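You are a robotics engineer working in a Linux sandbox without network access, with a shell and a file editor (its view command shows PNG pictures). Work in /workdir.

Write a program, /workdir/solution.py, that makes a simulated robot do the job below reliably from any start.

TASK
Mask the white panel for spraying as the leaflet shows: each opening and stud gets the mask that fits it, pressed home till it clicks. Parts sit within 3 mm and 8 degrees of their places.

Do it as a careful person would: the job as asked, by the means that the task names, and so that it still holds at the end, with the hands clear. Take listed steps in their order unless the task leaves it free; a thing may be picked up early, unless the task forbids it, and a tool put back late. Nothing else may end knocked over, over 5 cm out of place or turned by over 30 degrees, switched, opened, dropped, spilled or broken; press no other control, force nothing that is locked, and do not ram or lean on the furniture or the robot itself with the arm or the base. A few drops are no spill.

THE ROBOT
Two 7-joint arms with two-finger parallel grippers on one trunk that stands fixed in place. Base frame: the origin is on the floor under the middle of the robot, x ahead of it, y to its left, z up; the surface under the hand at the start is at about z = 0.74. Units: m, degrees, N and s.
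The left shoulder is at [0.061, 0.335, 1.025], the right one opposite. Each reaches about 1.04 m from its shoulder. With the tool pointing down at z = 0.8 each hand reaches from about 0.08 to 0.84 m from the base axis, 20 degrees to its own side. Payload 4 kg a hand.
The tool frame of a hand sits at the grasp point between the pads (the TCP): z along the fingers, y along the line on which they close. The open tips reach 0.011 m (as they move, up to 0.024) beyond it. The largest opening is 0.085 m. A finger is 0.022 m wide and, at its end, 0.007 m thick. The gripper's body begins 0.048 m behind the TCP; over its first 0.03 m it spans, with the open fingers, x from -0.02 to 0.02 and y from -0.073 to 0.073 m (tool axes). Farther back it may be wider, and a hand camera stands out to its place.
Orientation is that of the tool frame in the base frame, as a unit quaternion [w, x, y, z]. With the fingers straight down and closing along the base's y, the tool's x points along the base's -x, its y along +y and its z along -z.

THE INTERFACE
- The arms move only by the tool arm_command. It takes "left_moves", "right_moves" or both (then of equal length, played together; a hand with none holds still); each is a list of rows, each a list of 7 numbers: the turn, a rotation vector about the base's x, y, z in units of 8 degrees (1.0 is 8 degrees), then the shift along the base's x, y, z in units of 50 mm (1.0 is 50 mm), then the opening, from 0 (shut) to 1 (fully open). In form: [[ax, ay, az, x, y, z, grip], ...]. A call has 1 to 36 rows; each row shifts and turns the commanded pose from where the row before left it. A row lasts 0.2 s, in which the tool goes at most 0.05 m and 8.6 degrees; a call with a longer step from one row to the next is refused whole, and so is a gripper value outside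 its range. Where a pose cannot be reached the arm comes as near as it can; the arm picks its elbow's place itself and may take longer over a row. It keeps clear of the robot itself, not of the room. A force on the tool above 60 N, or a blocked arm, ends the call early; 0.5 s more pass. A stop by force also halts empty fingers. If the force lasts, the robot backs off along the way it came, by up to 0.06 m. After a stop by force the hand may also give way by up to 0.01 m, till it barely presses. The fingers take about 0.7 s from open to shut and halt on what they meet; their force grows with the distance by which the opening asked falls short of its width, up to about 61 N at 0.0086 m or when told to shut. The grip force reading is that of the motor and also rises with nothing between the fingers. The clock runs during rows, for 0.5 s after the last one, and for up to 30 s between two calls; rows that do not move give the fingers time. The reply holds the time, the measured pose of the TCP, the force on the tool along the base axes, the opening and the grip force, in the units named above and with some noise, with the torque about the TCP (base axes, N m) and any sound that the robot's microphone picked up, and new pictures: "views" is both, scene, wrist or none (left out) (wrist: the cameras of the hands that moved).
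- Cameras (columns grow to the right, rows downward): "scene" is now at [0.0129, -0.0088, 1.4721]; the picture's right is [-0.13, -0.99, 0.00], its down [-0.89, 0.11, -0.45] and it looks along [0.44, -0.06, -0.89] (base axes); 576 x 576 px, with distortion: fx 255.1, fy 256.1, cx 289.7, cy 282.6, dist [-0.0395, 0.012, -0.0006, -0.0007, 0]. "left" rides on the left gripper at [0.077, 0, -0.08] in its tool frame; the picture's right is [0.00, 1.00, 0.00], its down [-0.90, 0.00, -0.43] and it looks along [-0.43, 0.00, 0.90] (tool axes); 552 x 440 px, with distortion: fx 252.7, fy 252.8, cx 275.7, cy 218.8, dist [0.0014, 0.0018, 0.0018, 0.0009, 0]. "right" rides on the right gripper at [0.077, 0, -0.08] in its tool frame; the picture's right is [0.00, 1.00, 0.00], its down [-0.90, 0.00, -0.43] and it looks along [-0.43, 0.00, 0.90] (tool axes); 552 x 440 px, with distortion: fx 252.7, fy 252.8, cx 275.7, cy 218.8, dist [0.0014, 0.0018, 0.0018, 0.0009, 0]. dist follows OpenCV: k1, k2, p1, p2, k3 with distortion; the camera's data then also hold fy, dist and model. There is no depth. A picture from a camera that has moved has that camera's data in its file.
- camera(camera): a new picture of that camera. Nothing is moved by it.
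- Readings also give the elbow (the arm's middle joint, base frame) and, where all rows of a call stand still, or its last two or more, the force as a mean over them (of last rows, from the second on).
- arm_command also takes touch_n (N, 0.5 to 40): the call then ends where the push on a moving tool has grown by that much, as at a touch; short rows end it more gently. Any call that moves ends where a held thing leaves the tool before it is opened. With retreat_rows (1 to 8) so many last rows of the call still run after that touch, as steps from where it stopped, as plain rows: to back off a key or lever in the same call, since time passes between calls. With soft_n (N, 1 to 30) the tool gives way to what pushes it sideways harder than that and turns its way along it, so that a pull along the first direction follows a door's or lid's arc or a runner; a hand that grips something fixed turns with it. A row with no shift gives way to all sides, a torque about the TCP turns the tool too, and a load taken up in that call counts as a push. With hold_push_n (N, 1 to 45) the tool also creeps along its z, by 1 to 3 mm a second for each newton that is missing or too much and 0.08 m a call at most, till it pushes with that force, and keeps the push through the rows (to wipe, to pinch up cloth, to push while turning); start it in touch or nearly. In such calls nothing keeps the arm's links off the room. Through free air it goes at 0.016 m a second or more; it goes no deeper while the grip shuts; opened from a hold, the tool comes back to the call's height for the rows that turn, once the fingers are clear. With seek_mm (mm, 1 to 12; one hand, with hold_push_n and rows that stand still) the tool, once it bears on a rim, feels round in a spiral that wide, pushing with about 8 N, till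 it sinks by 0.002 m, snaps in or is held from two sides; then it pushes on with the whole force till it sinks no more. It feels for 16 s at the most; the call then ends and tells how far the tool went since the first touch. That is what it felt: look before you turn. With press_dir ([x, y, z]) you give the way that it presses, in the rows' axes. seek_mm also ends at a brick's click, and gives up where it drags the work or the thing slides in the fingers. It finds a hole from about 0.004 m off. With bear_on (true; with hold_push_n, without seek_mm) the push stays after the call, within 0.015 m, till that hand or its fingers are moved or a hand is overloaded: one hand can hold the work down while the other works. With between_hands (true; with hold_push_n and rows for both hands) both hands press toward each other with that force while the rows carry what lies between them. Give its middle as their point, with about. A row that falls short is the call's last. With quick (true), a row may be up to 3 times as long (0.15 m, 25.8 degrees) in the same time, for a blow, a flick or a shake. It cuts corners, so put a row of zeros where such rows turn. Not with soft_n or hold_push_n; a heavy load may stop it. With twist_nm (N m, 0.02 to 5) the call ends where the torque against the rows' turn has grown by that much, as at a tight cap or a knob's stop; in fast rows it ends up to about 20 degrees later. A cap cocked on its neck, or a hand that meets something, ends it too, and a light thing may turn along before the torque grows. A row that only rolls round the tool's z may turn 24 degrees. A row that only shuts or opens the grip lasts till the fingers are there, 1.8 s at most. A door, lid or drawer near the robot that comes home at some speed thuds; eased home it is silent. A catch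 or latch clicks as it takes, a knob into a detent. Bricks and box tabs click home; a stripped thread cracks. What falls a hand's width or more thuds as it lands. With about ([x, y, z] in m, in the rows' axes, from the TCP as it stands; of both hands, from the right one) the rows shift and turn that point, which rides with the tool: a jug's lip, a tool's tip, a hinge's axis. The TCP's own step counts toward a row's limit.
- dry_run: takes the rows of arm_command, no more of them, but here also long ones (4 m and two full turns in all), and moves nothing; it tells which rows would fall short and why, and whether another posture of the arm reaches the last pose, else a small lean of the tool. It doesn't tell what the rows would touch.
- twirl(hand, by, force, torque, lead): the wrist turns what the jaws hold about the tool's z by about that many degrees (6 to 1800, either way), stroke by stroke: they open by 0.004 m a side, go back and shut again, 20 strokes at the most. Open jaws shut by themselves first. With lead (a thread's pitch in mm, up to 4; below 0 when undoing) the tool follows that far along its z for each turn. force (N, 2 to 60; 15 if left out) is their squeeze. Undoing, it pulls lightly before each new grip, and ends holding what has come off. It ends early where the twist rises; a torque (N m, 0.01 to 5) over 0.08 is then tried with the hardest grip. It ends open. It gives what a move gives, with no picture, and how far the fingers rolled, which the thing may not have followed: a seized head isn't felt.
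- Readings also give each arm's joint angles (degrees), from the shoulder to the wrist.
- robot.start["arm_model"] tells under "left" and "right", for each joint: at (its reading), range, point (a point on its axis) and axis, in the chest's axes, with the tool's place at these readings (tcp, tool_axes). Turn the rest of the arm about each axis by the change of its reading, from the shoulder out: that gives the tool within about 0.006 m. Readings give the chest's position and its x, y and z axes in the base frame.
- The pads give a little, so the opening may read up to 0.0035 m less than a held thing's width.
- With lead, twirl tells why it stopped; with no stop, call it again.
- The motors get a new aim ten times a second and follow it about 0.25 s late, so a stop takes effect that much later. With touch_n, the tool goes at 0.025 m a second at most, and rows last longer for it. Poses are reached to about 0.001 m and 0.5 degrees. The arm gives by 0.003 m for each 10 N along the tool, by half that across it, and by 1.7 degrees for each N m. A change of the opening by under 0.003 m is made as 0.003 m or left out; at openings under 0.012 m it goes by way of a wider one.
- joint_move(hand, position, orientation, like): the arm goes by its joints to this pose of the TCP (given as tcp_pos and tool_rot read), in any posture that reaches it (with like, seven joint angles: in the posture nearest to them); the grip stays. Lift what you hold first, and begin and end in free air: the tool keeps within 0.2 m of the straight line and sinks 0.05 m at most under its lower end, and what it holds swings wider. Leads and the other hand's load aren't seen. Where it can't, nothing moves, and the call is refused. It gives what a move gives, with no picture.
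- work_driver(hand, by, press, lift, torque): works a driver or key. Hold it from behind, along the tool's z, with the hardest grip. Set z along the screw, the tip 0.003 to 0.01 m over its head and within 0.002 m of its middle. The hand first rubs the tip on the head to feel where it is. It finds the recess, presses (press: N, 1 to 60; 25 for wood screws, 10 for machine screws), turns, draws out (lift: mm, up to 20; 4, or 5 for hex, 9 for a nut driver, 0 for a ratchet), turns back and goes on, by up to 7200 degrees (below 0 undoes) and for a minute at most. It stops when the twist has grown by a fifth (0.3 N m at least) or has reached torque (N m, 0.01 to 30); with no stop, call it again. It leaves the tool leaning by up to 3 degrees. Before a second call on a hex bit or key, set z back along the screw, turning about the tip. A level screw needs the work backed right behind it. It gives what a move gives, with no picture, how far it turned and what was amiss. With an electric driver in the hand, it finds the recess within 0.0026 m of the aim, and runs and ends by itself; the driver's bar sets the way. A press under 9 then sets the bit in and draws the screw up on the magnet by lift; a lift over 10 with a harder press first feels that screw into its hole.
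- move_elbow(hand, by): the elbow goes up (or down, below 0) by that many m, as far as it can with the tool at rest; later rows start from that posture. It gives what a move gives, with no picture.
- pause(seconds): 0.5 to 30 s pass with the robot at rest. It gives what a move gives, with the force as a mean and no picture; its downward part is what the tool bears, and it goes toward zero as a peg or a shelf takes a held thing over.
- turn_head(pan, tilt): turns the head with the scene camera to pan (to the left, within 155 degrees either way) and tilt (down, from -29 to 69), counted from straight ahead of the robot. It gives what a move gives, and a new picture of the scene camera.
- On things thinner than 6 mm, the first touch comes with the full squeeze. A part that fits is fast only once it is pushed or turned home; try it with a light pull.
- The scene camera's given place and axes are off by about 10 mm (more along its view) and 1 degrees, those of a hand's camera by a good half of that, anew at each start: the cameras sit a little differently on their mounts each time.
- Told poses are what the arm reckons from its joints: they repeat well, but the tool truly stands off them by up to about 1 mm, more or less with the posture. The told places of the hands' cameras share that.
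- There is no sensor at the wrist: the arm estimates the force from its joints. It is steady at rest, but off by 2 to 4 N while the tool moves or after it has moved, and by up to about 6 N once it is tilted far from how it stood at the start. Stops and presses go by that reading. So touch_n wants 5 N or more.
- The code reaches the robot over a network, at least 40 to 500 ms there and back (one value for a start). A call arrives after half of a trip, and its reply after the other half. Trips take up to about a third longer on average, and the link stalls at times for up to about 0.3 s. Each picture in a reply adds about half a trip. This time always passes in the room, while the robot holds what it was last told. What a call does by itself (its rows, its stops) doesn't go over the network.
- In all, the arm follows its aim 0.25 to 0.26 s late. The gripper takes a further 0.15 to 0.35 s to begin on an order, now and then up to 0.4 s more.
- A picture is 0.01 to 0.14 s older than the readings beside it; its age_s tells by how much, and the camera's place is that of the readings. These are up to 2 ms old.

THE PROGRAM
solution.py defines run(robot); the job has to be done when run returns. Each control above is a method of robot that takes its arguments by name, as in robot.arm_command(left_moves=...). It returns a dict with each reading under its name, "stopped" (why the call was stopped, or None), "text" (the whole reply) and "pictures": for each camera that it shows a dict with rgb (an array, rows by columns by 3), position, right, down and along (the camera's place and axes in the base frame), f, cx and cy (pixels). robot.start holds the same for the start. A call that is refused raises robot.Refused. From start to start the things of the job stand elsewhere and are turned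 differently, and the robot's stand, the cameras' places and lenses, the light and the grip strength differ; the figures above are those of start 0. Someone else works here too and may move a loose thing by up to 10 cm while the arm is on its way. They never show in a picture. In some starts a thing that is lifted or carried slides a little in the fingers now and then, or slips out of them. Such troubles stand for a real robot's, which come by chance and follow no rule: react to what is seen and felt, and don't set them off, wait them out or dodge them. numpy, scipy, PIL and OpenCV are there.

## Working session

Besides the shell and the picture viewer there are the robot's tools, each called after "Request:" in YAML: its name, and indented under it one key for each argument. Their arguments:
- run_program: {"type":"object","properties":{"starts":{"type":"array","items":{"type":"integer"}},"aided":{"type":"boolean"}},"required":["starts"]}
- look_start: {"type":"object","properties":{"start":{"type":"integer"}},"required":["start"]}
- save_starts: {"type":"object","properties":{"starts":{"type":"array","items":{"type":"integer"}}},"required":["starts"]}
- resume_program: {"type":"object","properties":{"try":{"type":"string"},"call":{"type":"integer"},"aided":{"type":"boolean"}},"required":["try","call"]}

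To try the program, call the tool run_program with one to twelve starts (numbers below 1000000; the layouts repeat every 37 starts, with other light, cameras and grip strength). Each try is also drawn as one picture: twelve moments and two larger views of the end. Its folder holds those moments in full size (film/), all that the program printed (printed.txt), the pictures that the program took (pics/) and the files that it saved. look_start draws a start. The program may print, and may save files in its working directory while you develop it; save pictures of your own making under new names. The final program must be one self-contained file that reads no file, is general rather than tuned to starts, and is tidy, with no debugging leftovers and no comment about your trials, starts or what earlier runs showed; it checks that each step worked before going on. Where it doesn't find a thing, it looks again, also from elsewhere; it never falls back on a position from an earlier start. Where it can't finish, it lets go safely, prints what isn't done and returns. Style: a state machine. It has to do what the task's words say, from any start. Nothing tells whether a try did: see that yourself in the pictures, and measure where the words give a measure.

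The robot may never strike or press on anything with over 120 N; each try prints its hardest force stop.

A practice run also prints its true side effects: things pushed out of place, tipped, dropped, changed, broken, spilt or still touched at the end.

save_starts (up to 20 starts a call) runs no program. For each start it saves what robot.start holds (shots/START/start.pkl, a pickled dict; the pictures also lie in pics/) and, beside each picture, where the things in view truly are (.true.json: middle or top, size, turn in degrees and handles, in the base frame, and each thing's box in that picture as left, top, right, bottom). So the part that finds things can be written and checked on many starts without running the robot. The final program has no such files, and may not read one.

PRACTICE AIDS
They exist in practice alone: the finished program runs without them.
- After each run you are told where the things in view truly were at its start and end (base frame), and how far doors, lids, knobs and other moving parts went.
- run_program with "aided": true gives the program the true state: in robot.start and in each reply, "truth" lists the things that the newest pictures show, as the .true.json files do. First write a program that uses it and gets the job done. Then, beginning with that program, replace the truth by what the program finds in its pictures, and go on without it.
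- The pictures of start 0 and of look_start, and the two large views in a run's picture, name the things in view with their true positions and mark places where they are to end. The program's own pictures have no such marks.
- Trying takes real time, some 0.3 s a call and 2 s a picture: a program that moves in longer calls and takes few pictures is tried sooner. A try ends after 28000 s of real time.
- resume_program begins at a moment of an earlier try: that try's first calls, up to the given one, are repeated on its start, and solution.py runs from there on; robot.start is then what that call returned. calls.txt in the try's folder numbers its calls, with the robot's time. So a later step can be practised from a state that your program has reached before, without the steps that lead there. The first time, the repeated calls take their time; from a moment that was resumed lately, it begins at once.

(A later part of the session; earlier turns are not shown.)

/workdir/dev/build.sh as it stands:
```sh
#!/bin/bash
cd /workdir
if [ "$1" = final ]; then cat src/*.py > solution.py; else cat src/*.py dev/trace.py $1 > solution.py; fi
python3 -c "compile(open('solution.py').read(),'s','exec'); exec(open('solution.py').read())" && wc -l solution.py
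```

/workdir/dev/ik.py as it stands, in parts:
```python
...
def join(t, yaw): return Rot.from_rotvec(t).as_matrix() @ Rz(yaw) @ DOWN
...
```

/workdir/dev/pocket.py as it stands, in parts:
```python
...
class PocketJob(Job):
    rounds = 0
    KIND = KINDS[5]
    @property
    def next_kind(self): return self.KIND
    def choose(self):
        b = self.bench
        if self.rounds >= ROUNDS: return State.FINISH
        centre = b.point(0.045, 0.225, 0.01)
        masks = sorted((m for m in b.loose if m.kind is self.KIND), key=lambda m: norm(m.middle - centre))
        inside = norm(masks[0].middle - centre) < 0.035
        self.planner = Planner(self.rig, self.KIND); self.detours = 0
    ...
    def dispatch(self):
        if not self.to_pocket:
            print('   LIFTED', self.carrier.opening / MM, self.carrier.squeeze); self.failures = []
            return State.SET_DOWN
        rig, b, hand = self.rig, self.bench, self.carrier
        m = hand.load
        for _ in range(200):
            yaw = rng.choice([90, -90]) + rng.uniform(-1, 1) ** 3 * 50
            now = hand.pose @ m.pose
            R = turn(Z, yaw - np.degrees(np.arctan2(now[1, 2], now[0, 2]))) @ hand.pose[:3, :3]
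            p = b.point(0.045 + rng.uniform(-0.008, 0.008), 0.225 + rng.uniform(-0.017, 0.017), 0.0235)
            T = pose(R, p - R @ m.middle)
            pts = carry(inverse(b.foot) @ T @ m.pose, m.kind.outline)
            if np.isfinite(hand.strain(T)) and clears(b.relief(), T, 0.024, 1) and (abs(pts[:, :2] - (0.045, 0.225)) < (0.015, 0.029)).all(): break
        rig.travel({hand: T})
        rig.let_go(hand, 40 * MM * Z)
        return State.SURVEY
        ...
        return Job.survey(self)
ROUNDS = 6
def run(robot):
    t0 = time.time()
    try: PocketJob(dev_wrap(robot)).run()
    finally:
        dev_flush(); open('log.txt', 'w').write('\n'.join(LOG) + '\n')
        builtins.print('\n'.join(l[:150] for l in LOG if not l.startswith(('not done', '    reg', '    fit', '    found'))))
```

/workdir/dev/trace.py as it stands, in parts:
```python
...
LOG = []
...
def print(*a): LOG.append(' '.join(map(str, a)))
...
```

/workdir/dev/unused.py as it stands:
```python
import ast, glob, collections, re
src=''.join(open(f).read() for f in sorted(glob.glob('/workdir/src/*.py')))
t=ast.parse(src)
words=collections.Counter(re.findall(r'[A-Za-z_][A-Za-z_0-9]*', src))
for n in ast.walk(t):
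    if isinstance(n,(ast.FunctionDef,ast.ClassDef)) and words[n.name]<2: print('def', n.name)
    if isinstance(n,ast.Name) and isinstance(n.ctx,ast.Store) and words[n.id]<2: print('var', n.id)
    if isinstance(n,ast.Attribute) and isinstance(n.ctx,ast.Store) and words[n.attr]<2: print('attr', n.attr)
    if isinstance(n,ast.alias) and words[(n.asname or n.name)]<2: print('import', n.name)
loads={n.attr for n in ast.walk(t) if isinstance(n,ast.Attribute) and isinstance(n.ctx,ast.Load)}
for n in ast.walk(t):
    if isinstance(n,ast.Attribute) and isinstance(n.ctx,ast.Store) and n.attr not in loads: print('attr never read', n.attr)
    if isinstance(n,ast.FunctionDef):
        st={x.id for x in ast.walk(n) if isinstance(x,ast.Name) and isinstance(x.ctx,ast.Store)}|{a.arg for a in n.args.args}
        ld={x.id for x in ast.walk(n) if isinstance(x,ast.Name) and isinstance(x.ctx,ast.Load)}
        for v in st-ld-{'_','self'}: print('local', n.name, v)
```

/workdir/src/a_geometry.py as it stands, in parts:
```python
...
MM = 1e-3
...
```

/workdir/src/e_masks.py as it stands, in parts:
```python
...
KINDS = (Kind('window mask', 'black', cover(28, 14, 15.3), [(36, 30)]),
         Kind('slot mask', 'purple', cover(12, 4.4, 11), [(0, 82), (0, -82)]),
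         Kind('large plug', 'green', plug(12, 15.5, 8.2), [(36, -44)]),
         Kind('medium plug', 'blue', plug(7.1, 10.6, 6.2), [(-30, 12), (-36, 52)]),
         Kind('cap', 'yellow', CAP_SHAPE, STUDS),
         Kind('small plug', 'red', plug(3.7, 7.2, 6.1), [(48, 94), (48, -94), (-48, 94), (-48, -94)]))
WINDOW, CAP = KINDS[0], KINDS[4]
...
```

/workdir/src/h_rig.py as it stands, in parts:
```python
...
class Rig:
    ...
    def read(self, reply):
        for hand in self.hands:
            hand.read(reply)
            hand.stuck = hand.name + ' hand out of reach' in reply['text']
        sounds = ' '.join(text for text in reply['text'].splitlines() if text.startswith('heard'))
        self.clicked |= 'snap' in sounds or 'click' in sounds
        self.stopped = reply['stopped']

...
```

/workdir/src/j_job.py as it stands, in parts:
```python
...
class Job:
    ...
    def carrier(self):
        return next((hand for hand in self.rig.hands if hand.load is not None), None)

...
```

```bash
cd /workdir; python3 - <<'E'
s=open('dev/pocket.py').read()
s=s.replace("""        builtins.print('\\n'.join(l[:150] for l in LOG if not l.startswith(('not done', '    reg', '    fit', '    found'))))""","")
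s=s.replace("    KIND = KINDS[5]\n","    KIND = property(lambda self: KINDS[5] if self.rounds < 6 or self.phase == 0 else CAP)\n    phase = 0\n")
s=s.replace("            print('   LIFTED', self.carrier.opening / MM, self.carrier.squeeze); self.failures = []\n","            print('   LIFTED', self.carrier.opening / MM, self.carrier.squeeze); self.failures = []; self.phase = int(self.rounds >= 6)\n")
s=s.replace("ROUNDS = 6","ROUNDS = 11")
open('dev/pocket.py','w').write(s)
E
dev/build.sh dev/pocket.py
```

```text
2372 solution.py
```

Request:
run_program:
  starts: [23,60,134,171]
  aided: true

```text
start 23: the program ran to its end; ended at 725 s after 415 calls; force stops 0; side effects: none; picture: runs/046_start23/film.png
truly, at the start (base frame, m): window mask middle [0.474, 0.317, 0.755], turned 97.0 degrees; slot mask middle [0.45, 0.233, 0.748], turned 117.0 degrees; slot mask middle [0.464, 0.164, 0.748], turned -161.0 degrees; large masking plug middle [0.531, -0.04, 0.757], turned 176.0 degrees; medium masking plug middle [0.713, -0.278, 0.749], turned 18.0 degrees; medium masking plug middle [0.467, -0.31, 0.749], turned 152.0 degrees; masking cap middle [0.515, -0.341, 0.746], turned 139.0 degrees; masking cap middle [0.679, -0.332, 0.746], turned 13.0 degrees; masking cap middle [0.475, -0.167, 0.746], turned 77.0 degrees; small masking plug middle [0.76, 0.278, 0.747], turned -19.0 degrees; small masking plug middle [0.712, -0.084, 0.747], turned 95.0 degrees; small masking plug middle [0.675, 0.216, 0.75], turned 180.0 degrees; small masking plug middle [0.591, 0.144, 0.747], turned 164.0 degrees; sample cover middle [0.535, 0.46, 0.755], turned 0.0 degrees; brown mailer right inner wall middle [0.415, 0.543, 0.741], turned to 0.0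 degrees (shut 90.0, open 0.0); brown mailer right wall top middle [0.415, 0.575, 0.741], turned to 0.0 degrees (shut 90.0, open 0.0)
truly, at the end (base frame, m): window mask middle [0.474, 0.317, 0.755], turned 97.0 degrees; slot mask middle [0.45, 0.233, 0.748], turned 117.0 degrees; slot mask middle [0.464, 0.164, 0.748], turned -161.0 degrees; large masking plug middle [0.531, -0.04, 0.757], turned 176.0 degrees; medium masking plug middle [0.713, -0.278, 0.749], turned 18.0 degrees; medium masking plug middle [0.467, -0.31, 0.749], turned 152.0 degrees; masking cap middle [0.515, -0.341, 0.746], turned 139.0 degrees; masking cap middle [0.679, -0.332, 0.746], turned 13.0 degrees; masking cap middle [0.676, 0.208, 0.749], turned -2.0 degrees; small masking plug middle [0.76, 0.278, 0.747], turned -19.0 degrees; small masking plug middle [0.463, -0.011, 0.747], turned -93.0 degrees; small masking plug middle [0.591, 0.144, 0.747], turned 164.0 degrees; sample cover middle [0.535, 0.46, 0.755], turned 0.0 degrees; retaining ring middle [0.54, -0.41, 0.748], turned 90.0 degrees; brown mailer right inner wall middle [0.415, 0.543, 0.741], turned to 0.0 degrees (shut 90.0, open 0.0); air cap middle [0.54, -0.49, 0.758], turned -90.0 degrees
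truly, parts that move: brown mailer right inner wall turns from 90 (shut) to 0 (open) degrees: 0 at the start, 0 to 0 on the way, 0 at the end; brown mailer right wall top turns from 90 (shut) to 0 (open) degrees: 0 at the start, 0 to 0 on the way, 0 at the end

start 60: the program ran to its end; ended at 804 s after 402 calls; force stops 0; side effects: none; picture: runs/046_start60/film.png
truly, at the start (base frame, m): window mask middle [0.474, 0.317, 0.755], turned 97.0 degrees; slot mask middle [0.45, 0.234, 0.748], turned 117.0 degrees; slot mask middle [0.464, 0.165, 0.748], turned -161.0 degrees; large masking plug middle [0.531, -0.04, 0.757], turned 176.0 degrees; medium masking plug middle [0.713, -0.278, 0.749], turned 18.0 degrees; medium masking plug middle [0.467, -0.31, 0.749], turned 152.0 degrees; masking cap middle [0.515, -0.341, 0.746], turned 139.0 degrees; masking cap middle [0.679, -0.331, 0.746], turned 13.0 degrees; masking cap middle [0.475, -0.167, 0.746], turned 77.0 degrees; small masking plug middle [0.76, 0.279, 0.747], turned -19.0 degrees; small masking plug middle [0.675, 0.216, 0.75], turned 180.0 degrees; small masking plug middle [0.591, 0.144, 0.747], turned 164.0 degrees; sample cover middle [0.535, 0.46, 0.755], turned 0.0 degrees
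truly, at the end (base frame, m): window mask middle [0.474, 0.317, 0.755], turned 97.0 degrees; slot mask middle [0.45, 0.234, 0.748], turned 117.0 degrees; slot mask middle [0.464, 0.165, 0.748], turned -161.0 degrees; large masking plug middle [0.531, -0.04, 0.757], turned 176.0 degrees; medium masking plug middle [0.713, -0.278, 0.749], turned 18.0 degrees; medium masking plug middle [0.467, -0.31, 0.749], turned 152.0 degrees; masking cap middle [0.515, -0.341, 0.746], turned 139.0 degrees; masking cap middle [0.679, -0.331, 0.746], turned 13.0 degrees; masking cap middle [0.678, 0.241, 0.749], turned -3.0 degrees; small masking plug middle [0.76, 0.279, 0.747], turned -19.0 degrees; small masking plug middle [0.465, 0.014, 0.747], turned 93.0 degrees; small masking plug middle [0.591, 0.144, 0.747], turned 164.0 degrees; sample cover middle [0.535, 0.46, 0.755], turned 0.0 degrees; retaining ring middle [0.54, -0.41, 0.748], turned 90.0 degrees; brown mailer right inner wall middle [0.415, 0.543, 0.741], turned to 0.0 degrees (shut 90.0, open 0.0); air cap middle [0.54, -0.49, 0.758], turned -90.0 degrees
truly, parts that move: brown mailer right inner wall turns from 90 (shut) to 0 (open) degrees: 0 at the start, 0 to 0 on the way, 0 at the end; brown mailer right wall top turns from 90 (shut) to 0 (open) degrees: 0 at the start, 0 to 0 on the way, 0 at the end

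start 134: the program ran to its end; ended at 816 s after 468 calls; force stops 0; side effects: none; picture: runs/046_start134/film.png
truly, at the start (base frame, m): window mask middle [0.474, 0.317, 0.755], turned 97.0 degrees; slot mask middle [0.45, 0.234, 0.748], turned 117.0 degrees; slot mask middle [0.464, 0.165, 0.748], turned -161.0 degrees; large masking plug middle [0.531, -0.04, 0.757], turned 176.0 degrees; medium masking plug middle [0.713, -0.278, 0.749], turned 18.0 degrees; medium masking plug middle [0.467, -0.31, 0.749], turned 152.0 degrees; masking cap middle [0.515, -0.341, 0.746], turned 139.0 degrees; masking cap middle [0.679, -0.331, 0.746], turned 13.0 degrees; masking cap middle [0.475, -0.167, 0.746], turned 77.0 degrees; small masking plug middle [0.76, 0.279, 0.747], turned -19.0 degrees; small masking plug middle [0.675, 0.216, 0.75], turned 180.0 degrees; small masking plug middle [0.591, 0.144, 0.747], turned 164.0 degrees; sample cover middle [0.535, 0.46, 0.755], turned 0.0 degrees
truly, at the end (base frame, m): window mask middle [0.474, 0.317, 0.755], turned 97.0 degrees; slot mask middle [0.45, 0.234, 0.748], turned 117.0 degrees; slot mask middle [0.464, 0.165, 0.748], turned -161.0 degrees; large masking plug middle [0.531, -0.04, 0.757], turned 176.0 degrees; medium masking plug middle [0.713, -0.278, 0.749], turned 18.0 degrees; medium masking plug middle [0.467, -0.31, 0.749], turned 152.0 degrees; masking cap middle [0.515, -0.341, 0.746], turned 139.0 degrees; masking cap middle [0.679, -0.331, 0.746], turned 13.0 degrees; masking cap middle [0.669, 0.23, 0.749], turned -51.0 degrees; small masking plug middle [0.76, 0.279, 0.747], turned -19.0 degrees; small masking plug middle [0.474, -0.004, 0.747], turned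 87.0 degrees; small masking plug middle [0.591, 0.144, 0.747], turned 164.0 degrees; sample cover middle [0.535, 0.46, 0.755], turned 0.0 degrees; retaining ring middle [0.54, -0.41, 0.748], turned 90.0 degrees; brown mailer right inner wall middle [0.415, 0.543, 0.741], turned to 0.0 degrees (shut 90.0, open 0.0); air cap middle [0.54, -0.49, 0.758], turned -90.0 degrees
truly, parts that move: brown mailer right inner wall turns from 90 (shut) to 0 (open) degrees: 0 at the start, 0 to 0 on the way, 0 at the end; brown mailer right wall top turns from 90 (shut) to 0 (open) degrees: 0 at the start, 0 to 0 on the way, 0 at the end

start 171: the program ran to its end; ended at 744 s after 387 calls; force stops 0; side effects: none; picture: runs/046_start171/film.png
truly, at the start (base frame, m): window mask middle [0.474, 0.317, 0.755], turned 97.0 degrees; slot mask middle [0.45, 0.234, 0.748], turned 117.0 degrees; slot mask middle [0.464, 0.165, 0.748], turned -161.0 degrees; large masking plug middle [0.531, -0.04, 0.757], turned 176.0 degrees; medium masking plug middle [0.713, -0.278, 0.749], turned 18.0 degrees; medium masking plug middle [0.467, -0.31, 0.749], turned 152.0 degrees; masking cap middle [0.515, -0.341, 0.746], turned 139.0 degrees; masking cap middle [0.679, -0.331, 0.746], turned 13.0 degrees; masking cap middle [0.475, -0.167, 0.746], turned 77.0 degrees; small masking plug middle [0.76, 0.279, 0.747], turned -19.0 degrees; small masking plug middle [0.675, 0.216, 0.75], turned 180.0 degrees; small masking plug middle [0.591, 0.144, 0.747], turned 164.0 degrees; sample cover middle [0.535, 0.46, 0.755], turned 0.0 degrees; retaining ring middle [0.54, -0.41, 0.748], turned 90.0 degrees; leaflet middle [0.834, 0.0, 0.873], turned -90.0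 degrees; brown mailer right inner wall middle [0.415, 0.543, 0.741], turned to 0.0 degrees (shut 90.0, open 0.0)
truly, at the end (base frame, m): window mask middle [0.474, 0.317, 0.755], turned 97.0 degrees; slot mask middle [0.45, 0.234, 0.748], turned 117.0 degrees; slot mask middle [0.464, 0.165, 0.748], turned -161.0 degrees; large masking plug middle [0.531, -0.04, 0.757], turned 176.0 degrees; medium masking plug middle [0.713, -0.278, 0.749], turned 18.0 degrees; medium masking plug middle [0.467, -0.31, 0.749], turned 152.0 degrees; masking cap middle [0.515, -0.341, 0.746], turned 139.0 degrees; masking cap middle [0.679, -0.331, 0.746], turned 13.0 degrees; masking cap middle [0.465, -0.05, 0.746], turned -91.0 degrees; small masking plug middle [0.76, 0.279, 0.747], turned -19.0 degrees; small masking plug middle [0.47, 0.003, 0.747], turned 88.0 degrees; small masking plug middle [0.591, 0.144, 0.747], turned 164.0 degrees; sample cover middle [0.535, 0.46, 0.755], turned 0.0 degrees; retaining ring middle [0.54, -0.41, 0.748], turned 90.0 degrees; brown mailer right inner wall middle [0.415, 0.543, 0.741], turned to 0.0 degrees (shut 90.0, open 0.0); air cap middle [0.54, -0.49, 0.758], turned -90.0 degrees
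truly, parts that move: brown mailer right inner wall turns from 90 (shut) to 0 (open) degrees: 0 at the start, 0 to 0 on the way, 0 at the end; brown mailer right wall top turns from 90 (shut) to 0 (open) degrees: 0 at the start, 0 to 0 on the way, 0 at the end
```

```bash
cd /workdir; for d in runs/046_*; do echo == $d; grep -v -E '^(not done|    reg|    fit|    found|    hollow|\[.*(SURVEY|RECOVER|SET_DOWN|LOCATE)|\[.*PICK.*\[-1)' $d/log.txt | cut -c1-120; done
```

```text
== runs/046_start134
ROUND 1 [ 51 215  10] [-0.2  1.  -0. ]
   sink 0.012 move True
[20 21s] PICK red [ 51 215  10] tilt 92 left cost 2.9 lean 14 pitch 78 w 24 gap 4.0 MOVE 
   LIFTED 25.1 21.6
ROUND 2 [ 40 225  10] [-0.1  1.  -0. ]
   sink 0.012 move True
[62 97s] PICK red [ 40 225  10] tilt 92 left cost 2.9 lean 14 pitch 106 w 24 gap 4.0 MOVE 
   LIFTED 25.9 22.5
    stopped: stopped in row 36 (left hand): the held thing left the tool; the commanded pose is now the measured one
     heard: thud
dispatch: stopped in row 36 (left hand): the held thing left the tool; the commanded pose is now the measured one
ROUND 3 [ 48 206  15] [-0.   0.9 -0.4]
   sink 0.0 move True
[104 179s] PICK red [ 48 206  15] tilt 112 left cost 1.3 lean 0 pitch 112 w 14 gap 4.0 MOVE 
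   LIFTED 13.5 16.2
ROUND 4 [ 45 215  10] [-0.1  1.  -0. ]
   sink 0.012 move True
[147 251s] PICK red [ 45 215  10] tilt 92 left cost 2.9 lean 14 pitch 78 w 24 gap 4.0 MOVE 
   LIFTED 24.0 11.9
ROUND 5 [ 46 213  10] [ 0.4  0.9 -0. ]
   sink 0.012 move True
[186 319s] PICK red [ 46 213  10] tilt 92 left cost 2.9 lean 14 pitch 79 w 24 gap 4.0 MOVE 
   LIFTED 26.5 29.1
ROUND 6 [ 50 217  10] [-0.  1. -0.]
   sink 0.012 move True
[227 393s] PICK red [ 50 217  10] tilt 92 left cost 2.0 lean 0 pitch 92 w 24 gap 4.0 MOVE 
   LIFTED 25.7 23.4
pick: the fingers missed the cap
ROUND 7 [ 39 224   9] [ 0.1 -1.   0. ]
   sink 0.012 move True
[300 516s] PICK yellow [ 39 224   9] tilt 90 left cost 2.0 lean 0 pitch 90 w 24 gap 4.0 MOVE hollow 0.24
pick: the cap is not where it was
ROUND 8 [ 39 224   9] [-0.1  1.  -0. ]
   sink 0.012 move True
[323 556s] PICK yellow [ 39 224   9] tilt 90 left cost 2.3 lean 0 pitch 90 w 24 gap 4.0 MOVE hollow 0.15
    stopped: stopped in row 2 (left hand): the held thing left the tool; the commanded pose is now the measured one
pick: the cap slipped as it was lifted
   LIFTED 22.7 4.8
    stopped: stopped in row 7 (left hand): the force on the tool changed by as much as was asked; the commanded pose now
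ROUND 9 [ 44 221   9] [ 0.  1. -0.]
   sink 0.012 move True
[367 629s] PICK yellow [ 44 221   9] tilt 90 left cost 2.0 lean 0 pitch 90 w 24 gap 4.0 MOVE hollow 0.51
   LIFTED 22.7 5.1
ROUND 10 [ 45 231   9] [-0.6 -0.8 -0. ]
   sink 0.012 move True
[409 711s] PICK yellow [ 45 231   9] tilt 90 left cost 2.9 lean 14 pitch 79 w 24 gap 4.0 MOVE hollow 0.13
pick: the fingers missed the cap
ROUND 11 [ 45 231   9] [-0.8 -0.6 -0. ]
   sink 0.012 move True
[438 760s] PICK yellow [ 45 231   9] tilt 90 left cost 2.9 lean 14 pitch 81 w 24 gap 4.0 MOVE hollow 0.07
pick: the fingers missed the cap
[467 805s] FINISH 
== runs/046_start171
ROUND 1 [ 51 215  10] [-0.2  1.  -0. ]
   sink 0.012 move True
[19 21s] PICK red [ 51 215  10] tilt 92 left cost 2.9 lean 14 pitch 78 w 24 gap 4.0 MOVE 
   LIFTED 25.499999999999996 18.2
ROUND 2 [ 50 217  10] [ 0.  1. -0.]
   sink 0.012 move True
[61 101s] PICK red [ 50 217  10] tilt 92 left cost 2.0 lean 0 pitch 92 w 24 gap 4.0 MOVE 
   LIFTED 25.499999999999996 17.7
ROUND 3 [ 50 215  10] [-0.2  1.  -0. ]
   sink 0.012 move True
[104 180s] PICK red [ 50 215  10] tilt 92 left cost 2.9 lean 14 pitch 78 w 24 gap 4.0 MOVE 
   LIFTED 25.499999999999996 15.2
ROUND 4 [ 39 228  10] [ 0. -1. -0.]
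   sink 0.012 move True
[147 268s] PICK red [ 39 228  10] tilt 92 left cost 2.0 lean 0 pitch 92 w 24 gap 4.0 MOVE 
pick: the small plug is not where it was
ROUND 5 [ 39 228  10] [ 0. -1. -0.]
   sink 0.012 move True
[170 309s] PICK red [ 39 228  10] tilt 92 left cost 2.3 lean 0 pitch 92 w 24 gap 4.0 MOVE 
   LIFTED 26.1 15.2
ROUND 6 [ 40 230  10] [ 0.1 -1.  -0. ]
   sink 0.012 move True
[213 395s] PICK red [ 40 230  10] tilt 92 left cost 2.0 lean 0 pitch 92 w 24 gap 4.0 MOVE 
    stopped: stopped in row 4 (left hand): the held thing left the tool; the commanded pose is now the measured one
pick: the small plug slipped as it was lifted
ROUND 7 [ 39 229  10] [ 0.1 -1.  -0. ]
   sink 0.012 move True
[242 445s] PICK red [ 39 229  10] tilt 92 left cost 2.0 lean 0 pitch 92 w 24 gap 4.0 MOVE 
pick: the small plug is not where it was
ROUND 8 [ 39 229  10] [ 0.1 -1.  -0. ]
   sink 0.012 move True
[265 487s] PICK red [ 39 229  10] tilt 92 left cost 2.3 lean 0 pitch 92 w 24 gap 4.0 MOVE 
   LIFTED 26.1 14.9
ROUND 9 [ 53 243  13] [ 0.  -0.9 -0.5]
   sink 0.0 move True
[307 570s] PICK yellow [ 53 243  13] tilt 120 left cost 0.7 lean 0 pitch 120 w 11 gap 4.0 MOVE hollow 0.37
   LIFTED 9.6 22.6
    stopped: stopped in row 6 (left hand): the force on the tool changed by as much as was asked; the commanded pose now
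ROUND 10 [ 37 236   9] [-0.1 -1.  -0. ]
   sink 0.012 move True
[351 664s] PICK yellow [ 37 236   9] tilt 90 left cost 2.9 lean 14 pitch 76 w 24 gap 4.0 MOVE hollow 0.51
pick: the cap is not where it was
ROUND 11 [ 37 236   9] [-0.1 -1.   0. ]
   sink 0.012 move True
[374 707s] PICK yellow [ 37 236   9] tilt 90 left cost 2.9 lean 14 pitch 76 w 24 gap 4.0 MOVE hollow 0.58
   LIFTED 23.2 5.6
[386 740s] FINISH 
== runs/046_start23
ROUND 1 [ 50 215  10] [-0.2  1.  -0. ]
   sink 0.012 move True
[19 20s] PICK red [ 50 215  10] tilt 92 left cost 2.9 lean 14 pitch 78 w 24 gap 4.0 MOVE 
   LIFTED 26.1 14.6
ROUND 2 [ 39 223  10] [-0.1  1.  -0. ]
   sink 0.012 move True
[62 100s] PICK red [ 39 223  10] tilt 92 left cost 2.0 lean 0 pitch 92 w 24 gap 4.0 MOVE 
pick: the fingers missed the small plug
ROUND 3 [ 39 225  10] [-0.1  1.  -0. ]
   sink 0.012 move True
[89 148s] PICK red [ 39 225  10] tilt 92 left cost 2.3 lean 0 pitch 92 w 24 gap 4.0 MOVE 
pick: the fingers missed the small plug
ROUND 4 [ 38 227  10] [-0.  1. -0.]
   sink 0.012 move True
[118 193s] PICK red [ 38 227  10] tilt 92 left cost 4.9 lean 14 pitch 106 w 24 gap 4.0 MOVE 
pick: the small plug slipped as it was lifted
ROUND 5 [ 38 233  10] [-0.  1. -0.]
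   sink 0.012 move True
[146 241s] PICK red [ 38 233  10] tilt 92 left cost 4.9 lean 14 pitch 106 w 24 gap 4.0 MOVE 
pick: the small plug is not where it was
ROUND 6 [ 38 233  10] [-0.  1. -0.]
   sink 0.012 move True
[169 281s] PICK red [ 38 233  10] tilt 92 left cost 5.0 lean 14 pitch 106 w 24 gap 4.0 MOVE 
   LIFTED 24.9 10.6
    stopped: stopped in row 8 (left hand): the held thing left the tool; the commanded pose is now the measured one
     heard: thud
dispatch: stopped in row 8 (left hand): the held thing left the tool; the commanded pose is now the measured one
pick: the fingers missed the cap
ROUND 7 [ 50 218   9] [-0.1 -1.   0. ]
   sink 0.012 move True
[268 460s] PICK yellow [ 50 218   9] tilt 90 left cost 2.9 lean 14 pitch 104 w 24 gap 4.0 MOVE hollow 0.45
pick: the fingers missed the cap
ROUND 8 [ 51 214   9] [ 0. -1.  0.]
   sink 0.012 move True
[297 511s] PICK yellow [ 51 214   9] tilt 90 left cost 4.9 lean 14 pitch 104 w 24 gap 4.0 MOVE hollow 0.55
pick: the fingers missed the cap
ROUND 9 [ 52 209   9] [-0.1  1.   0. ]
   sink 0.012 move True
[326 560s] PICK yellow [ 52 209   9] tilt 90 left cost 6.9 lean 14 pitch 76 w 24 gap 4.0 MOVE hollow 0.68
pick: the cap slipped as it was lifted
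ROUND 10 [ 51 215   9] [-0.1 -1.   0. ]
   sink 0.012 move True
[355 610s] PICK yellow [ 51 215   9] tilt 90 left cost 6.9 lean 14 pitch 104 w 24 gap 4.0 MOVE hollow 0.70
pick: the fingers missed the cap
ROUND 11 [ 52 211   9] [-0.  1. -0.]
   sink 0.012 move True
[385 663s] PICK yellow [ 52 211   9] tilt 90 left cost 8.9 lean 14 pitch 76 w 24 gap 4.0 MOVE hollow 0.15
pick: the fingers missed the cap
[414 713s] FINISH 
== runs/046_start60
ROUND 1 [ 50 215  10] [-0.2  1.  -0. ]
   sink 0.012 move True
[19 24s] PICK red [ 50 215  10] tilt 92 left cost 2.9 lean 14 pitch 78 w 24 gap 4.0 MOVE 
   LIFTED 25.6 13.8
ROUND 2 [ 40 235  10] [-0.1 -1.  -0. ]
   sink 0.012 move True
[61 116s] PICK red [ 40 235  10] tilt 92 left cost 2.9 lean 14 pitch 78 w 24 gap 4.0 MOVE 
   LIFTED 24.799999999999997 11.5
ROUND 3 [ 46 229  10] [ 0. -1. -0.]
   sink 0.012 move True
[103 204s] PICK red [ 46 229  10] tilt 92 left cost 2.0 lean 0 pitch 92 w 24 gap 4.0 MOVE 
pick: the fingers missed the small plug
ROUND 4 [ 46 227  10] [ 0.1 -1.  -0. ]
   sink 0.012 move True
[132 258s] PICK red [ 46 227  10] tilt 92 left cost 2.3 lean 0 pitch 92 w 24 gap 4.0 MOVE 
   LIFTED 26.0 16.1
ROUND 5 [ 52 215  10] [ 0.1 -1.  -0. ]
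   sink 0.012 move True
[172 346s] PICK red [ 52 215  10] tilt 92 left cost 2.9 lean 14 pitch 106 w 24 gap 4.0 MOVE 
    stopped: stopped in row 9 (left hand): the force on the tool changed by as much as was asked; the commanded pose now
pick: the fingers missed the small plug
ROUND 6 [ 52 213  10] [-0. -1. -0.]
   sink 0.012 move True
[202 403s] PICK red [ 52 213  10] tilt 92 left cost 4.9 lean 14 pitch 106 w 24 gap 4.0 MOVE 
   LIFTED 25.2 12.7
ROUND 7 [ 37 242   9] [ 0. -1. -0.]
   sink 0.012 move True
[244 492s] PICK yellow [ 37 242   9] tilt 90 left cost 2.9 lean 14 pitch 76 w 24 gap 4.0 MOVE hollow 0.09
   LIFTED 23.2 7.4
ROUND 8 [ 52 233   9] [-0.1  1.  -0. ]
   sink 0.012 move True
[285 576s] PICK yellow [ 52 233   9] tilt 90 left cost 2.9 lean 14 pitch 104 w 24 gap 4.0 MOVE hollow 0.79
pick: the fingers missed the cap
ROUND 9 [ 53 235   9] [-0.  1. -0.]
   sink 0.012 move True
[314 631s] PICK yellow [ 53 235   9] tilt 90 left cost 3.0 lean 14 pitch 104 w 24 gap 4.0 MOVE hollow 0.59
pick: the fingers missed the cap
ROUND 10 [ 54 237   9] [-0. -1.  0.]
   sink 0.012 move True
[343 684s] PICK yellow [ 54 237   9] tilt 90 left cost 4.9 lean 14 pitch 76 w 24 gap 4.0 MOVE hollow 0.04
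pick: the fingers missed the cap
ROUND 11 [ 53 240   9] [-0. -1.  0.]
   sink 0.012 move True
[372 740s] PICK yellow [ 53 240   9] tilt 90 left cost 5.0 lean 14 pitch 76 w 24 gap 4.0 MOVE hollow 0.07
pick: the fingers missed the cap
[401 791s] FINISH 
```

```bash
cd /workdir; dev/build.sh final; python3 dev/unused.py; awk 'length>120' solution.py; python3 -m pyflakes solution.py 2>&1 | head; sed -n 296,318p src/j_job.py; for s in 20 21 22 23 24 25; do echo "== $s"; head -12 runs/037_start$s/printed.txt | cut -c1-150; done
```

```text
2177 solution.py
def locate
def survey
def choose
def dispatch
def hand_over
def seat
def press
def recover
def inspect
def give_up
def finish
python3.13: No module named pyflakes

    def seat(self):
        """Lines the mask up over its place by both cameras and presses it home."""
        rig, bench, hand = self.rig, self.bench, self.carrier
        watcher, mask, kind = rig.other(hand), hand.load, hand.load.kind
        _, index, place = self.planner.seating(hand, mask.pose)
        hover = shifted(place, Z * (HOVER - kind.foot))
        hand.grip, watcher.grip = carrying_grip(kind), FULL_OPENING
        tool = hover @ inverse(mask.pose)
        watching = self.planner.watching_pose(hand, tool, hover[:3, 3], self.watched_from)
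        if watching is None:
            raise Setback('no place from which to watch')
        rig.travel({hand: tool, watcher: watching})
        views = [rig.look(hand), rig.look(watcher)]
        self.watched_from.append(views[1].eye)
        for view in views:
            view.doubt = (0.3 if bench.register(view, [Mask(kind, hover)]) > 25 else 1.2) * MM
        seen, _ = self.measure_load(hand, views, MM)
        if norm(seen.pose[:3, 3] - hover[:3, 3]) > 6 * MM or angle(seen.axis, Z) > 8:
            self.watched_from.pop()
            return State.DISPATCH
        home = place @ inverse(mask.pose)
        depth = STUD.top if kind is CAP else -kind.foot
== 20
seat: the window mask doesn't show at its place
== 21
pick: the fingers missed the cap
== 22
seat: the cap didn't go in
pick: the fingers missed the small plug
== 23
seat: the slot mask didn't go in
seat: no clear way for the arms
choose: no room for the fingers round the small plug
choose: no room for the fingers round the small plug
choose: no room for the fingers round the small plug
choose: no room for the fingers round the small plug
choose: no room for the fingers round the small plug
choose: no room for the fingers round the small plug
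choose: no room for the fingers round the small plug
pick: the fingers missed the small plug
choose: no room for the fingers round the small plug
choose: no room for the fingers round the small plug
== 24
pick: the fingers missed the slot mask
hand over: the cap slipped between the hands
== 25
pick: the slot mask slipped as it was lifted
seat: stopped in row 17 (left hand): the held thing left the tool; the commanded pose is now the measured one
```

```bash
cd /workdir; cp solution.py dev/final_v2.py
```

```text
(no output)
```

Request:
run_program:
  starts: [26,27,28,29,30,208]

```text
start 26: the program ran to its end; ended at 979 s after 537 calls; force stops 0; side effects: none; picture: runs/047_start26/film.png
truly, at the start (base frame, m): window mask middle [0.53, 0.275, 0.755], turned 150.0 degrees; slot mask middle [0.483, 0.041, 0.751], turned -74.0 degrees; slot mask middle [0.399, 0.129, 0.748], turned 156.0 degrees; large masking plug middle [0.566, -0.196, 0.758], turned 129.0 degrees; medium masking plug middle [0.433, -0.212, 0.749], turned 155.0 degrees; medium masking plug middle [0.521, -0.385, 0.749], turned -109.0 degrees; masking cap middle [0.384, -0.292, 0.746], turned 59.0 degrees; masking cap middle [0.465, -0.025, 0.746], turned -81.0 degrees; masking cap middle [0.577, -0.321, 0.76], turned 159.0 degrees; small masking plug middle [0.596, 0.102, 0.747], turned 164.0 degrees; small masking plug middle [0.41, -0.107, 0.747], turned 34.0 degrees; small masking plug middle [0.645, 0.11, 0.747], turned -79.0 degrees; small masking plug middle [0.489, -0.112, 0.747], turned -100.0 degrees; retaining ring middle [0.49, -0.46, 0.748], turned 90.0 degrees; clogged nozzle middle [0.6, -0.487, 0.762], turned 90.0 degrees; new nozzle middle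 [0.6, -0.533, 0.762], turned 90.0 degrees
truly, at the end (base frame, m): window mask middle [0.611, -0.02, 0.79], turned 90.0 degrees; slot mask middle [0.575, -0.132, 0.79], turned -90.0 degrees; slot mask middle [0.575, 0.032, 0.79], turned -90.0 degrees; large masking plug middle [0.611, -0.094, 0.79], turned -170.0 degrees; medium masking plug middle [0.539, 0.002, 0.79], turned 164.0 degrees; medium masking plug middle [0.545, -0.038, 0.79], turned -161.0 degrees; masking cap middle [0.529, -0.074, 0.794], turned 10.0 degrees; masking cap middle [0.529, -0.108, 0.794], turned -145.0 degrees; masking cap middle [0.567, -0.088, 0.794], turned -173.0 degrees; small masking plug middle [0.527, -0.144, 0.79], turned 177.0 degrees; small masking plug middle [0.623, 0.044, 0.79], turned 43.0 degrees; small masking plug middle [0.527, 0.044, 0.79], turned -165.0 degrees; small masking plug middle [0.623, -0.144, 0.79], turned 148.0 degrees; sample cover middle [0.485, 0.41, 0.755], turned 0.0 degrees; retaining ring middle [0.49, -0.46, 0.748], turned 90.0 degrees; brown mailer right inner wall middle [0.365, 0.493, 0.741], turned to 0.0 degrees (shut 90.0, open 0.0)
truly, parts that move: brown mailer right inner wall turns from 90 (shut) to 0 (open) degrees: 0 at the start, 0 to 0 on the way, 0 at the end; brown mailer right wall top turns from 90 (shut) to 0 (open) degrees: 0 at the start, 0 to 0 on the way, 0 at the end
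pick: the fingers met something on their way in

start 27: the program ran to its end; ended at 1072 s after 566 calls; force stops 0; side effects: none; picture: runs/047_start27/film.png
truly, at the start (base frame, m): window mask middle [0.764, 0.264, 0.755], turned -52.0 degrees; slot mask middle [0.44, 0.13, 0.748], turned -28.0 degrees; slot mask middle [0.446, 0.208, 0.748], turned -158.0 degrees; large masking plug middle [0.467, -0.338, 0.757], turned -107.0 degrees; medium masking plug middle [0.447, -0.207, 0.749], turned 32.0 degrees; medium masking plug middle [0.484, -0.107, 0.749], turned 134.0 degrees; masking cap middle [0.522, 0.022, 0.746], turned 22.0 degrees; masking cap middle [0.515, -0.183, 0.76], turned 9.0 degrees; masking cap middle [0.564, -0.295, 0.746], turned -47.0 degrees; small masking plug middle [0.536, 0.313, 0.747], turned 3.0 degrees; small masking plug middle [0.603, 0.33, 0.747], turned -79.0 degrees; small masking plug middle [0.51, 0.126, 0.747], turned 116.0 degrees; small masking plug middle [0.447, 0.008, 0.747], turned -86.0 degrees; sample cover middle [0.535, 0.46, 0.755], turned 0.0 degrees; retaining ring middle [0.54, -0.41, 0.748], turned 90.0 degrees; leaflet middle [0.829, -0.032, 0.873], turned -90.0 degrees
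truly, at the end (base frame, m): window mask middle [0.661, 0.03, 0.79], turned -90.0 degrees; slot mask middle [0.625, -0.082, 0.79], turned -90.0 degrees; slot mask middle [0.625, 0.082, 0.79], turned -90.0 degrees; large masking plug middle [0.661, -0.044, 0.79], turned 15.0 degrees; medium masking plug middle [0.595, 0.012, 0.79], turned 16.0 degrees; medium masking plug middle [0.589, 0.052, 0.79], turned 18.0 degrees; masking cap middle [0.617, -0.038, 0.794], turned 142.0 degrees; masking cap middle [0.579, -0.024, 0.794], turned 8.0 degrees; masking cap middle [0.579, -0.058, 0.794], turned -141.0 degrees; small masking plug middle [0.577, 0.094, 0.79], turned -34.0 degrees; small masking plug middle [0.673, -0.094, 0.79], turned 42.0 degrees; small masking plug middle [0.577, -0.094, 0.79], turned 152.0 degrees; small masking plug middle [0.673, 0.094, 0.79], turned -9.0 degrees; sample cover middle [0.535, 0.46, 0.755], turned 0.0 degrees; retaining ring middle [0.54, -0.41, 0.748], turned 90.0 degrees; brown mailer right inner wall middle [0.415, 0.543, 0.741], turned to 0.0 degrees (shut 90.0, open 0.0)
truly, parts that move: brown mailer right inner wall turns from 90 (shut) to 0 (open) degrees: 0 at the start, 0 to 0 on the way, 0 at the end; brown mailer right wall top turns from 90 (shut) to 0 (open) degrees: 0 at the start, 0 to 0 on the way, 0 at the end
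pick: the fingers missed the small plug
seat: stopped in row 12 (right hand): the held thing left the tool; the commanded pose is now the measured one

start 28: the program ran to its end; ended at 1194 s after 617 calls; force stops 0; side effects: none; picture: runs/047_start28/film.png
truly, at the start (base frame, m): window mask middle [0.527, 0.313, 0.758], turned -132.0 degrees; slot mask middle [0.529, 0.042, 0.748], turned 109.0 degrees; slot mask middle [0.446, 0.318, 0.748], turned 15.0 degrees; large masking plug middle [0.516, -0.097, 0.757], turned 110.0 degrees; medium masking plug middle [0.659, 0.147, 0.749], turned -163.0 degrees; medium masking plug middle [0.631, -0.293, 0.749], turned -19.0 degrees; masking cap middle [0.673, -0.122, 0.76], turned 140.0 degrees; masking cap middle [0.477, -0.043, 0.746], turned 104.0 degrees; masking cap middle [0.552, -0.342, 0.746], turned -159.0 degrees; small masking plug middle [0.457, 0.114, 0.747], turned 71.0 degrees; small masking plug middle [0.699, 0.16, 0.747], turned -159.0 degrees; small masking plug middle [0.763, 0.306, 0.747], turned 34.0 degrees; sample cover middle [0.535, 0.46, 0.755], turned 0.0 degrees; retaining ring middle [0.54, -0.41, 0.748], turned 90.0 degrees; brown mailer right inner wall middle [0.415, 0.543, 0.741], turned to 0.0 degrees (shut 90.0, open 0.0)
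truly, at the end (base frame, m): window mask middle [0.661, 0.03, 0.79], turned 90.0 degrees; slot mask middle [0.625, 0.082, 0.79], turned 91.0 degrees; slot mask middle [0.625, -0.082, 0.79], turned -90.0 degrees; large masking plug middle [0.661, -0.044, 0.79], turned 169.0 degrees; medium masking plug middle [0.589, 0.052, 0.79], turned 138.0 degrees; medium masking plug middle [0.595, 0.012, 0.79], turned 97.0 degrees; masking cap middle [0.579, -0.058, 0.794], turned 26.0 degrees; masking cap middle [0.617, -0.038, 0.794], turned 163.0 degrees; masking cap middle [0.579, -0.024, 0.794], turned -137.0 degrees; small masking plug middle [0.673, 0.094, 0.79], turned -164.0 degrees; small masking plug middle [0.673, -0.094, 0.79], turned 147.0 degrees; small masking plug middle [0.577, -0.094, 0.79], turned 135.0 degrees; small masking plug middle [0.577, 0.094, 0.79], turned 147.0 degrees; sample cover middle [0.535, 0.46, 0.755], turned 0.0 degrees; retaining ring middle [0.54, -0.41, 0.748], turned 90.0 degrees; brown mailer right inner wall middle [0.415, 0.543, 0.741], turned to 0.0 degrees (shut 90.0, open 0.0)
truly, parts that move: brown mailer right inner wall turns from 90 (shut) to 0 (open) degrees: 0 at the start, 0 to 0 on the way, 0 at the end; brown mailer right wall top turns from 90 (shut) to 0 (open) degrees: 0 at the start, 0 to 0 on the way, 0 at the end; brown mailer right outer wall turns from 90 (shut) to 0 (open) degrees: -0 at the start, -0 to -0 on the way, -0 at the end; brown mailer right front ear turns from 90 (shut) to 0 (open) degrees: -0 at the start, -0 to -0 on the way, -0 at the end
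pick: the fingers missed the slot mask
pick: the fingers met something on their way in

start 29: the program ran to its end; ended at 1180 s after 605 calls; force stops 0; side effects: none; picture: runs/047_start29/film.png
truly, at the start (base frame, m): window mask middle [0.742, 0.258, 0.755], turned -156.0 degrees; slot mask middle [0.551, 0.25, 0.748], turned -147.0 degrees; slot mask middle [0.429, 0.136, 0.748], turned 84.0 degrees; large masking plug middle [0.463, -0.065, 0.757], turned 179.0 degrees; medium masking plug middle [0.675, -0.019, 0.749], turned -29.0 degrees; medium masking plug middle [0.46, 0.012, 0.749], turned -169.0 degrees; masking cap middle [0.435, -0.324, 0.746], turned -171.0 degrees; masking cap middle [0.463, -0.267, 0.76], turned -128.0 degrees; masking cap middle [0.665, -0.324, 0.746], turned 97.0 degrees; small masking plug middle [0.392, 0.147, 0.747], turned 99.0 degrees; small masking plug middle [0.432, 0.267, 0.747], turned 175.0 degrees; small masking plug middle [0.491, 0.091, 0.747], turned 167.0 degrees; small masking plug middle [0.413, -0.022, 0.747], turned -66.0 degrees; sample cover middle [0.485, 0.41, 0.755], turned 0.0 degrees; leaflet middle [0.784, -0.05, 0.873], turned -90.0 degrees; retaining ring middle [0.49, -0.46, 0.748], turned 90.0 degrees
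truly, at the end (base frame, m): window mask middle [0.611, -0.02, 0.79], turned 90.0 degrees; slot mask middle [0.575, -0.132, 0.79], turned -90.0 degrees; slot mask middle [0.575, 0.032, 0.79], turned -90.0 degrees; large masking plug middle [0.611, -0.094, 0.79], turned -134.0 degrees; medium masking plug middle [0.539, 0.002, 0.79], turned 87.0 degrees; medium masking plug middle [0.545, -0.038, 0.79], turned -137.0 degrees; masking cap middle [0.529, -0.074, 0.794], turned 142.0 degrees; masking cap middle [0.567, -0.088, 0.794], turned 30.0 degrees; masking cap middle [0.529, -0.108, 0.794], turned -171.0 degrees; small masking plug middle [0.623, -0.144, 0.79], turned 135.0 degrees; small masking plug middle [0.527, 0.044, 0.79], turned 153.0 degrees; small masking plug middle [0.527, -0.144, 0.79], turned -157.0 degrees; small masking plug middle [0.623, 0.044, 0.79], turned -148.0 degrees; sample cover middle [0.485, 0.41, 0.755], turned 0.0 degrees; retaining ring middle [0.49, -0.46, 0.748], turned 90.0 degrees; brown mailer right inner wall middle [0.365, 0.493, 0.741], turned to 0.0 degrees (shut 90.0, open 0.0)
truly, parts that move: brown mailer right inner wall turns from 90 (shut) to 0 (open) degrees: 0 at the start, 0 to 0 on the way, 0 at the end; brown mailer right wall top turns from 90 (shut) to 0 (open) degrees: 0 at the start, 0 to 0 on the way, 0 at the end; brown mailer right outer wall turns from 90 (shut) to 0 (open) degrees: -0 at the start, -0 to -0 on the way, -0 at the end
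seat: the window mask doesn't show at its place
pick: the window mask is not where it was

start 30: the program ran to its end; ended at 1141 s after 565 calls; force stops 0; side effects: none; picture: runs/047_start30/film.png
truly, at the start (base frame, m): window mask middle [0.707, 0.224, 0.755], turned 91.0 degrees; slot mask middle [0.387, 0.291, 0.748], turned 89.0 degrees; slot mask middle [0.484, -0.078, 0.748], turned 5.0 degrees; large masking plug middle [0.421, -0.112, 0.757], turned 11.0 degrees; medium masking plug middle [0.475, 0.001, 0.749], turned 13.0 degrees; medium masking plug middle [0.66, -0.202, 0.749], turned 90.0 degrees; masking cap middle [0.481, -0.382, 0.746], turned -63.0 degrees; masking cap middle [0.553, -0.192, 0.752], turned -120.0 degrees; masking cap middle [0.403, -0.01, 0.746], turned -30.0 degrees; small masking plug middle [0.429, 0.163, 0.747], turned -157.0 degrees; small masking plug middle [0.661, 0.063, 0.747], turned -103.0 degrees; small masking plug middle [0.615, 0.185, 0.75], turned -11.0 degrees; small masking plug middle [0.486, 0.076, 0.747], turned 143.0 degrees; sample cover middle [0.485, 0.41, 0.755], turned 0.0 degrees; brown mailer right inner wall middle [0.365, 0.493, 0.741], turned to 0.0 degrees (shut 90.0, open 0.0); brown mailer right wall top middle [0.365, 0.525, 0.741], turned to 0.0 degrees (shut 90.0, open 0.0)
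truly, at the end (base frame, m): window mask middle [0.611, -0.02, 0.79], turned 90.0 degrees; slot mask middle [0.575, 0.032, 0.79], turned -90.0 degrees; slot mask middle [0.575, -0.132, 0.79], turned -90.0 degrees; large masking plug middle [0.611, -0.094, 0.79], turned 57.0 degrees; medium masking plug middle [0.545, -0.038, 0.79], turned -137.0 degrees; medium masking plug middle [0.539, 0.002, 0.79], turned 107.0 degrees; masking cap middle [0.567, -0.088, 0.794], turned -157.0 degrees; masking cap middle [0.529, -0.108, 0.794], turned -128.0 degrees; masking cap middle [0.529, -0.074, 0.794], turned -169.0 degrees; small masking plug middle [0.623, 0.044, 0.79], turned -136.0 degrees; small masking plug middle [0.527, -0.144, 0.79], turned -163.0 degrees; small masking plug middle [0.623, -0.144, 0.79], turned 105.0 degrees; small masking plug middle [0.527, 0.044, 0.79], turned -137.0 degrees; sample cover middle [0.485, 0.41, 0.755], turned 0.0 degrees; retaining ring middle [0.49, -0.46, 0.748], turned 90.0 degrees; brown mailer right inner wall middle [0.365, 0.493, 0.741], turned to 0.0 degrees (shut 90.0, open 0.0)
truly, parts that move: brown mailer right inner wall turns from 90 (shut) to 0 (open) degrees: 0 at the start, 0 to 0 on the way, 0 at the end; brown mailer right wall top turns from 90 (shut) to 0 (open) degrees: 0 at the start, 0 to 0 on the way, 0 at the end; brown mailer right outer wall turns from 90 (shut) to 0 (open) degrees: -0 at the start, -0 to -0 on the way, -0 at the end

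start 208: the program ran to its end; ended at 1020 s after 520 calls; force stops 0; side effects: none; picture: runs/047_start208/film.png
truly, at the start (base frame, m): window mask middle [0.474, 0.317, 0.755], turned 97.0 degrees; slot mask middle [0.45, 0.233, 0.748], turned 117.0 degrees; slot mask middle [0.464, 0.164, 0.748], turned -161.0 degrees; large masking plug middle [0.531, -0.04, 0.757], turned 176.0 degrees; medium masking plug middle [0.713, -0.278, 0.749], turned 18.0 degrees; medium masking plug middle [0.467, -0.31, 0.749], turned 152.0 degrees; masking cap middle [0.515, -0.341, 0.746], turned 139.0 degrees; masking cap middle [0.679, -0.332, 0.746], turned 13.0 degrees; masking cap middle [0.475, -0.167, 0.746], turned 77.0 degrees; small masking plug middle [0.76, 0.278, 0.747], turned -19.0 degrees; small masking plug middle [0.712, -0.084, 0.747], turned 95.0 degrees; small masking plug middle [0.675, 0.216, 0.75], turned 180.0 degrees; small masking plug middle [0.591, 0.144, 0.747], turned 164.0 degrees; retaining ring middle [0.54, -0.41, 0.748], turned 90.0 degrees; sample cover middle [0.535, 0.46, 0.755], turned 0.0 degrees; clogged nozzle middle [0.65, -0.437, 0.762], turned 90.0 degrees
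truly, at the end (base frame, m): window mask middle [0.661, 0.03, 0.79], turned 90.0 degrees; slot mask middle [0.625, -0.082, 0.79], turned -90.0 degrees; slot mask middle [0.625, 0.082, 0.79], turned -90.0 degrees; large masking plug middle [0.661, -0.044, 0.79], turned -62.0 degrees; medium masking plug middle [0.589, 0.052, 0.79], turned -128.0 degrees; medium masking plug middle [0.595, 0.012, 0.79], turned -143.0 degrees; masking cap middle [0.579, -0.058, 0.794], turned -128.0 degrees; masking cap middle [0.617, -0.038, 0.794], turned 10.0 degrees; masking cap middle [0.579, -0.024, 0.794], turned 32.0 degrees; small masking plug middle [0.673, -0.094, 0.79], turned -19.0 degrees; small masking plug middle [0.577, 0.094, 0.79], turned -136.0 degrees; small masking plug middle [0.577, -0.094, 0.79], turned -162.0 degrees; small masking plug middle [0.673, 0.094, 0.79], turned -129.0 degrees; sample cover middle [0.535, 0.46, 0.755], turned 0.0 degrees; retaining ring middle [0.54, -0.41, 0.748], turned 90.0 degrees; brown mailer right inner wall middle [0.415, 0.543, 0.741], turned to 0.0 degrees (shut 90.0, open 0.0)
truly, parts that move: brown mailer right inner wall turns from 90 (shut) to 0 (open) degrees: 0 at the start, 0 to 0 on the way, 0 at the end; brown mailer right wall top turns from 90 (shut) to 0 (open) degrees: 0 at the start, 0 to 0 on the way, 0 at the end; brown mailer right outer wall turns from 90 (shut) to 0 (open) degrees: -0 at the start, -0 to -0 on the way, -0 at the end
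seat: the small plug didn't go in
```

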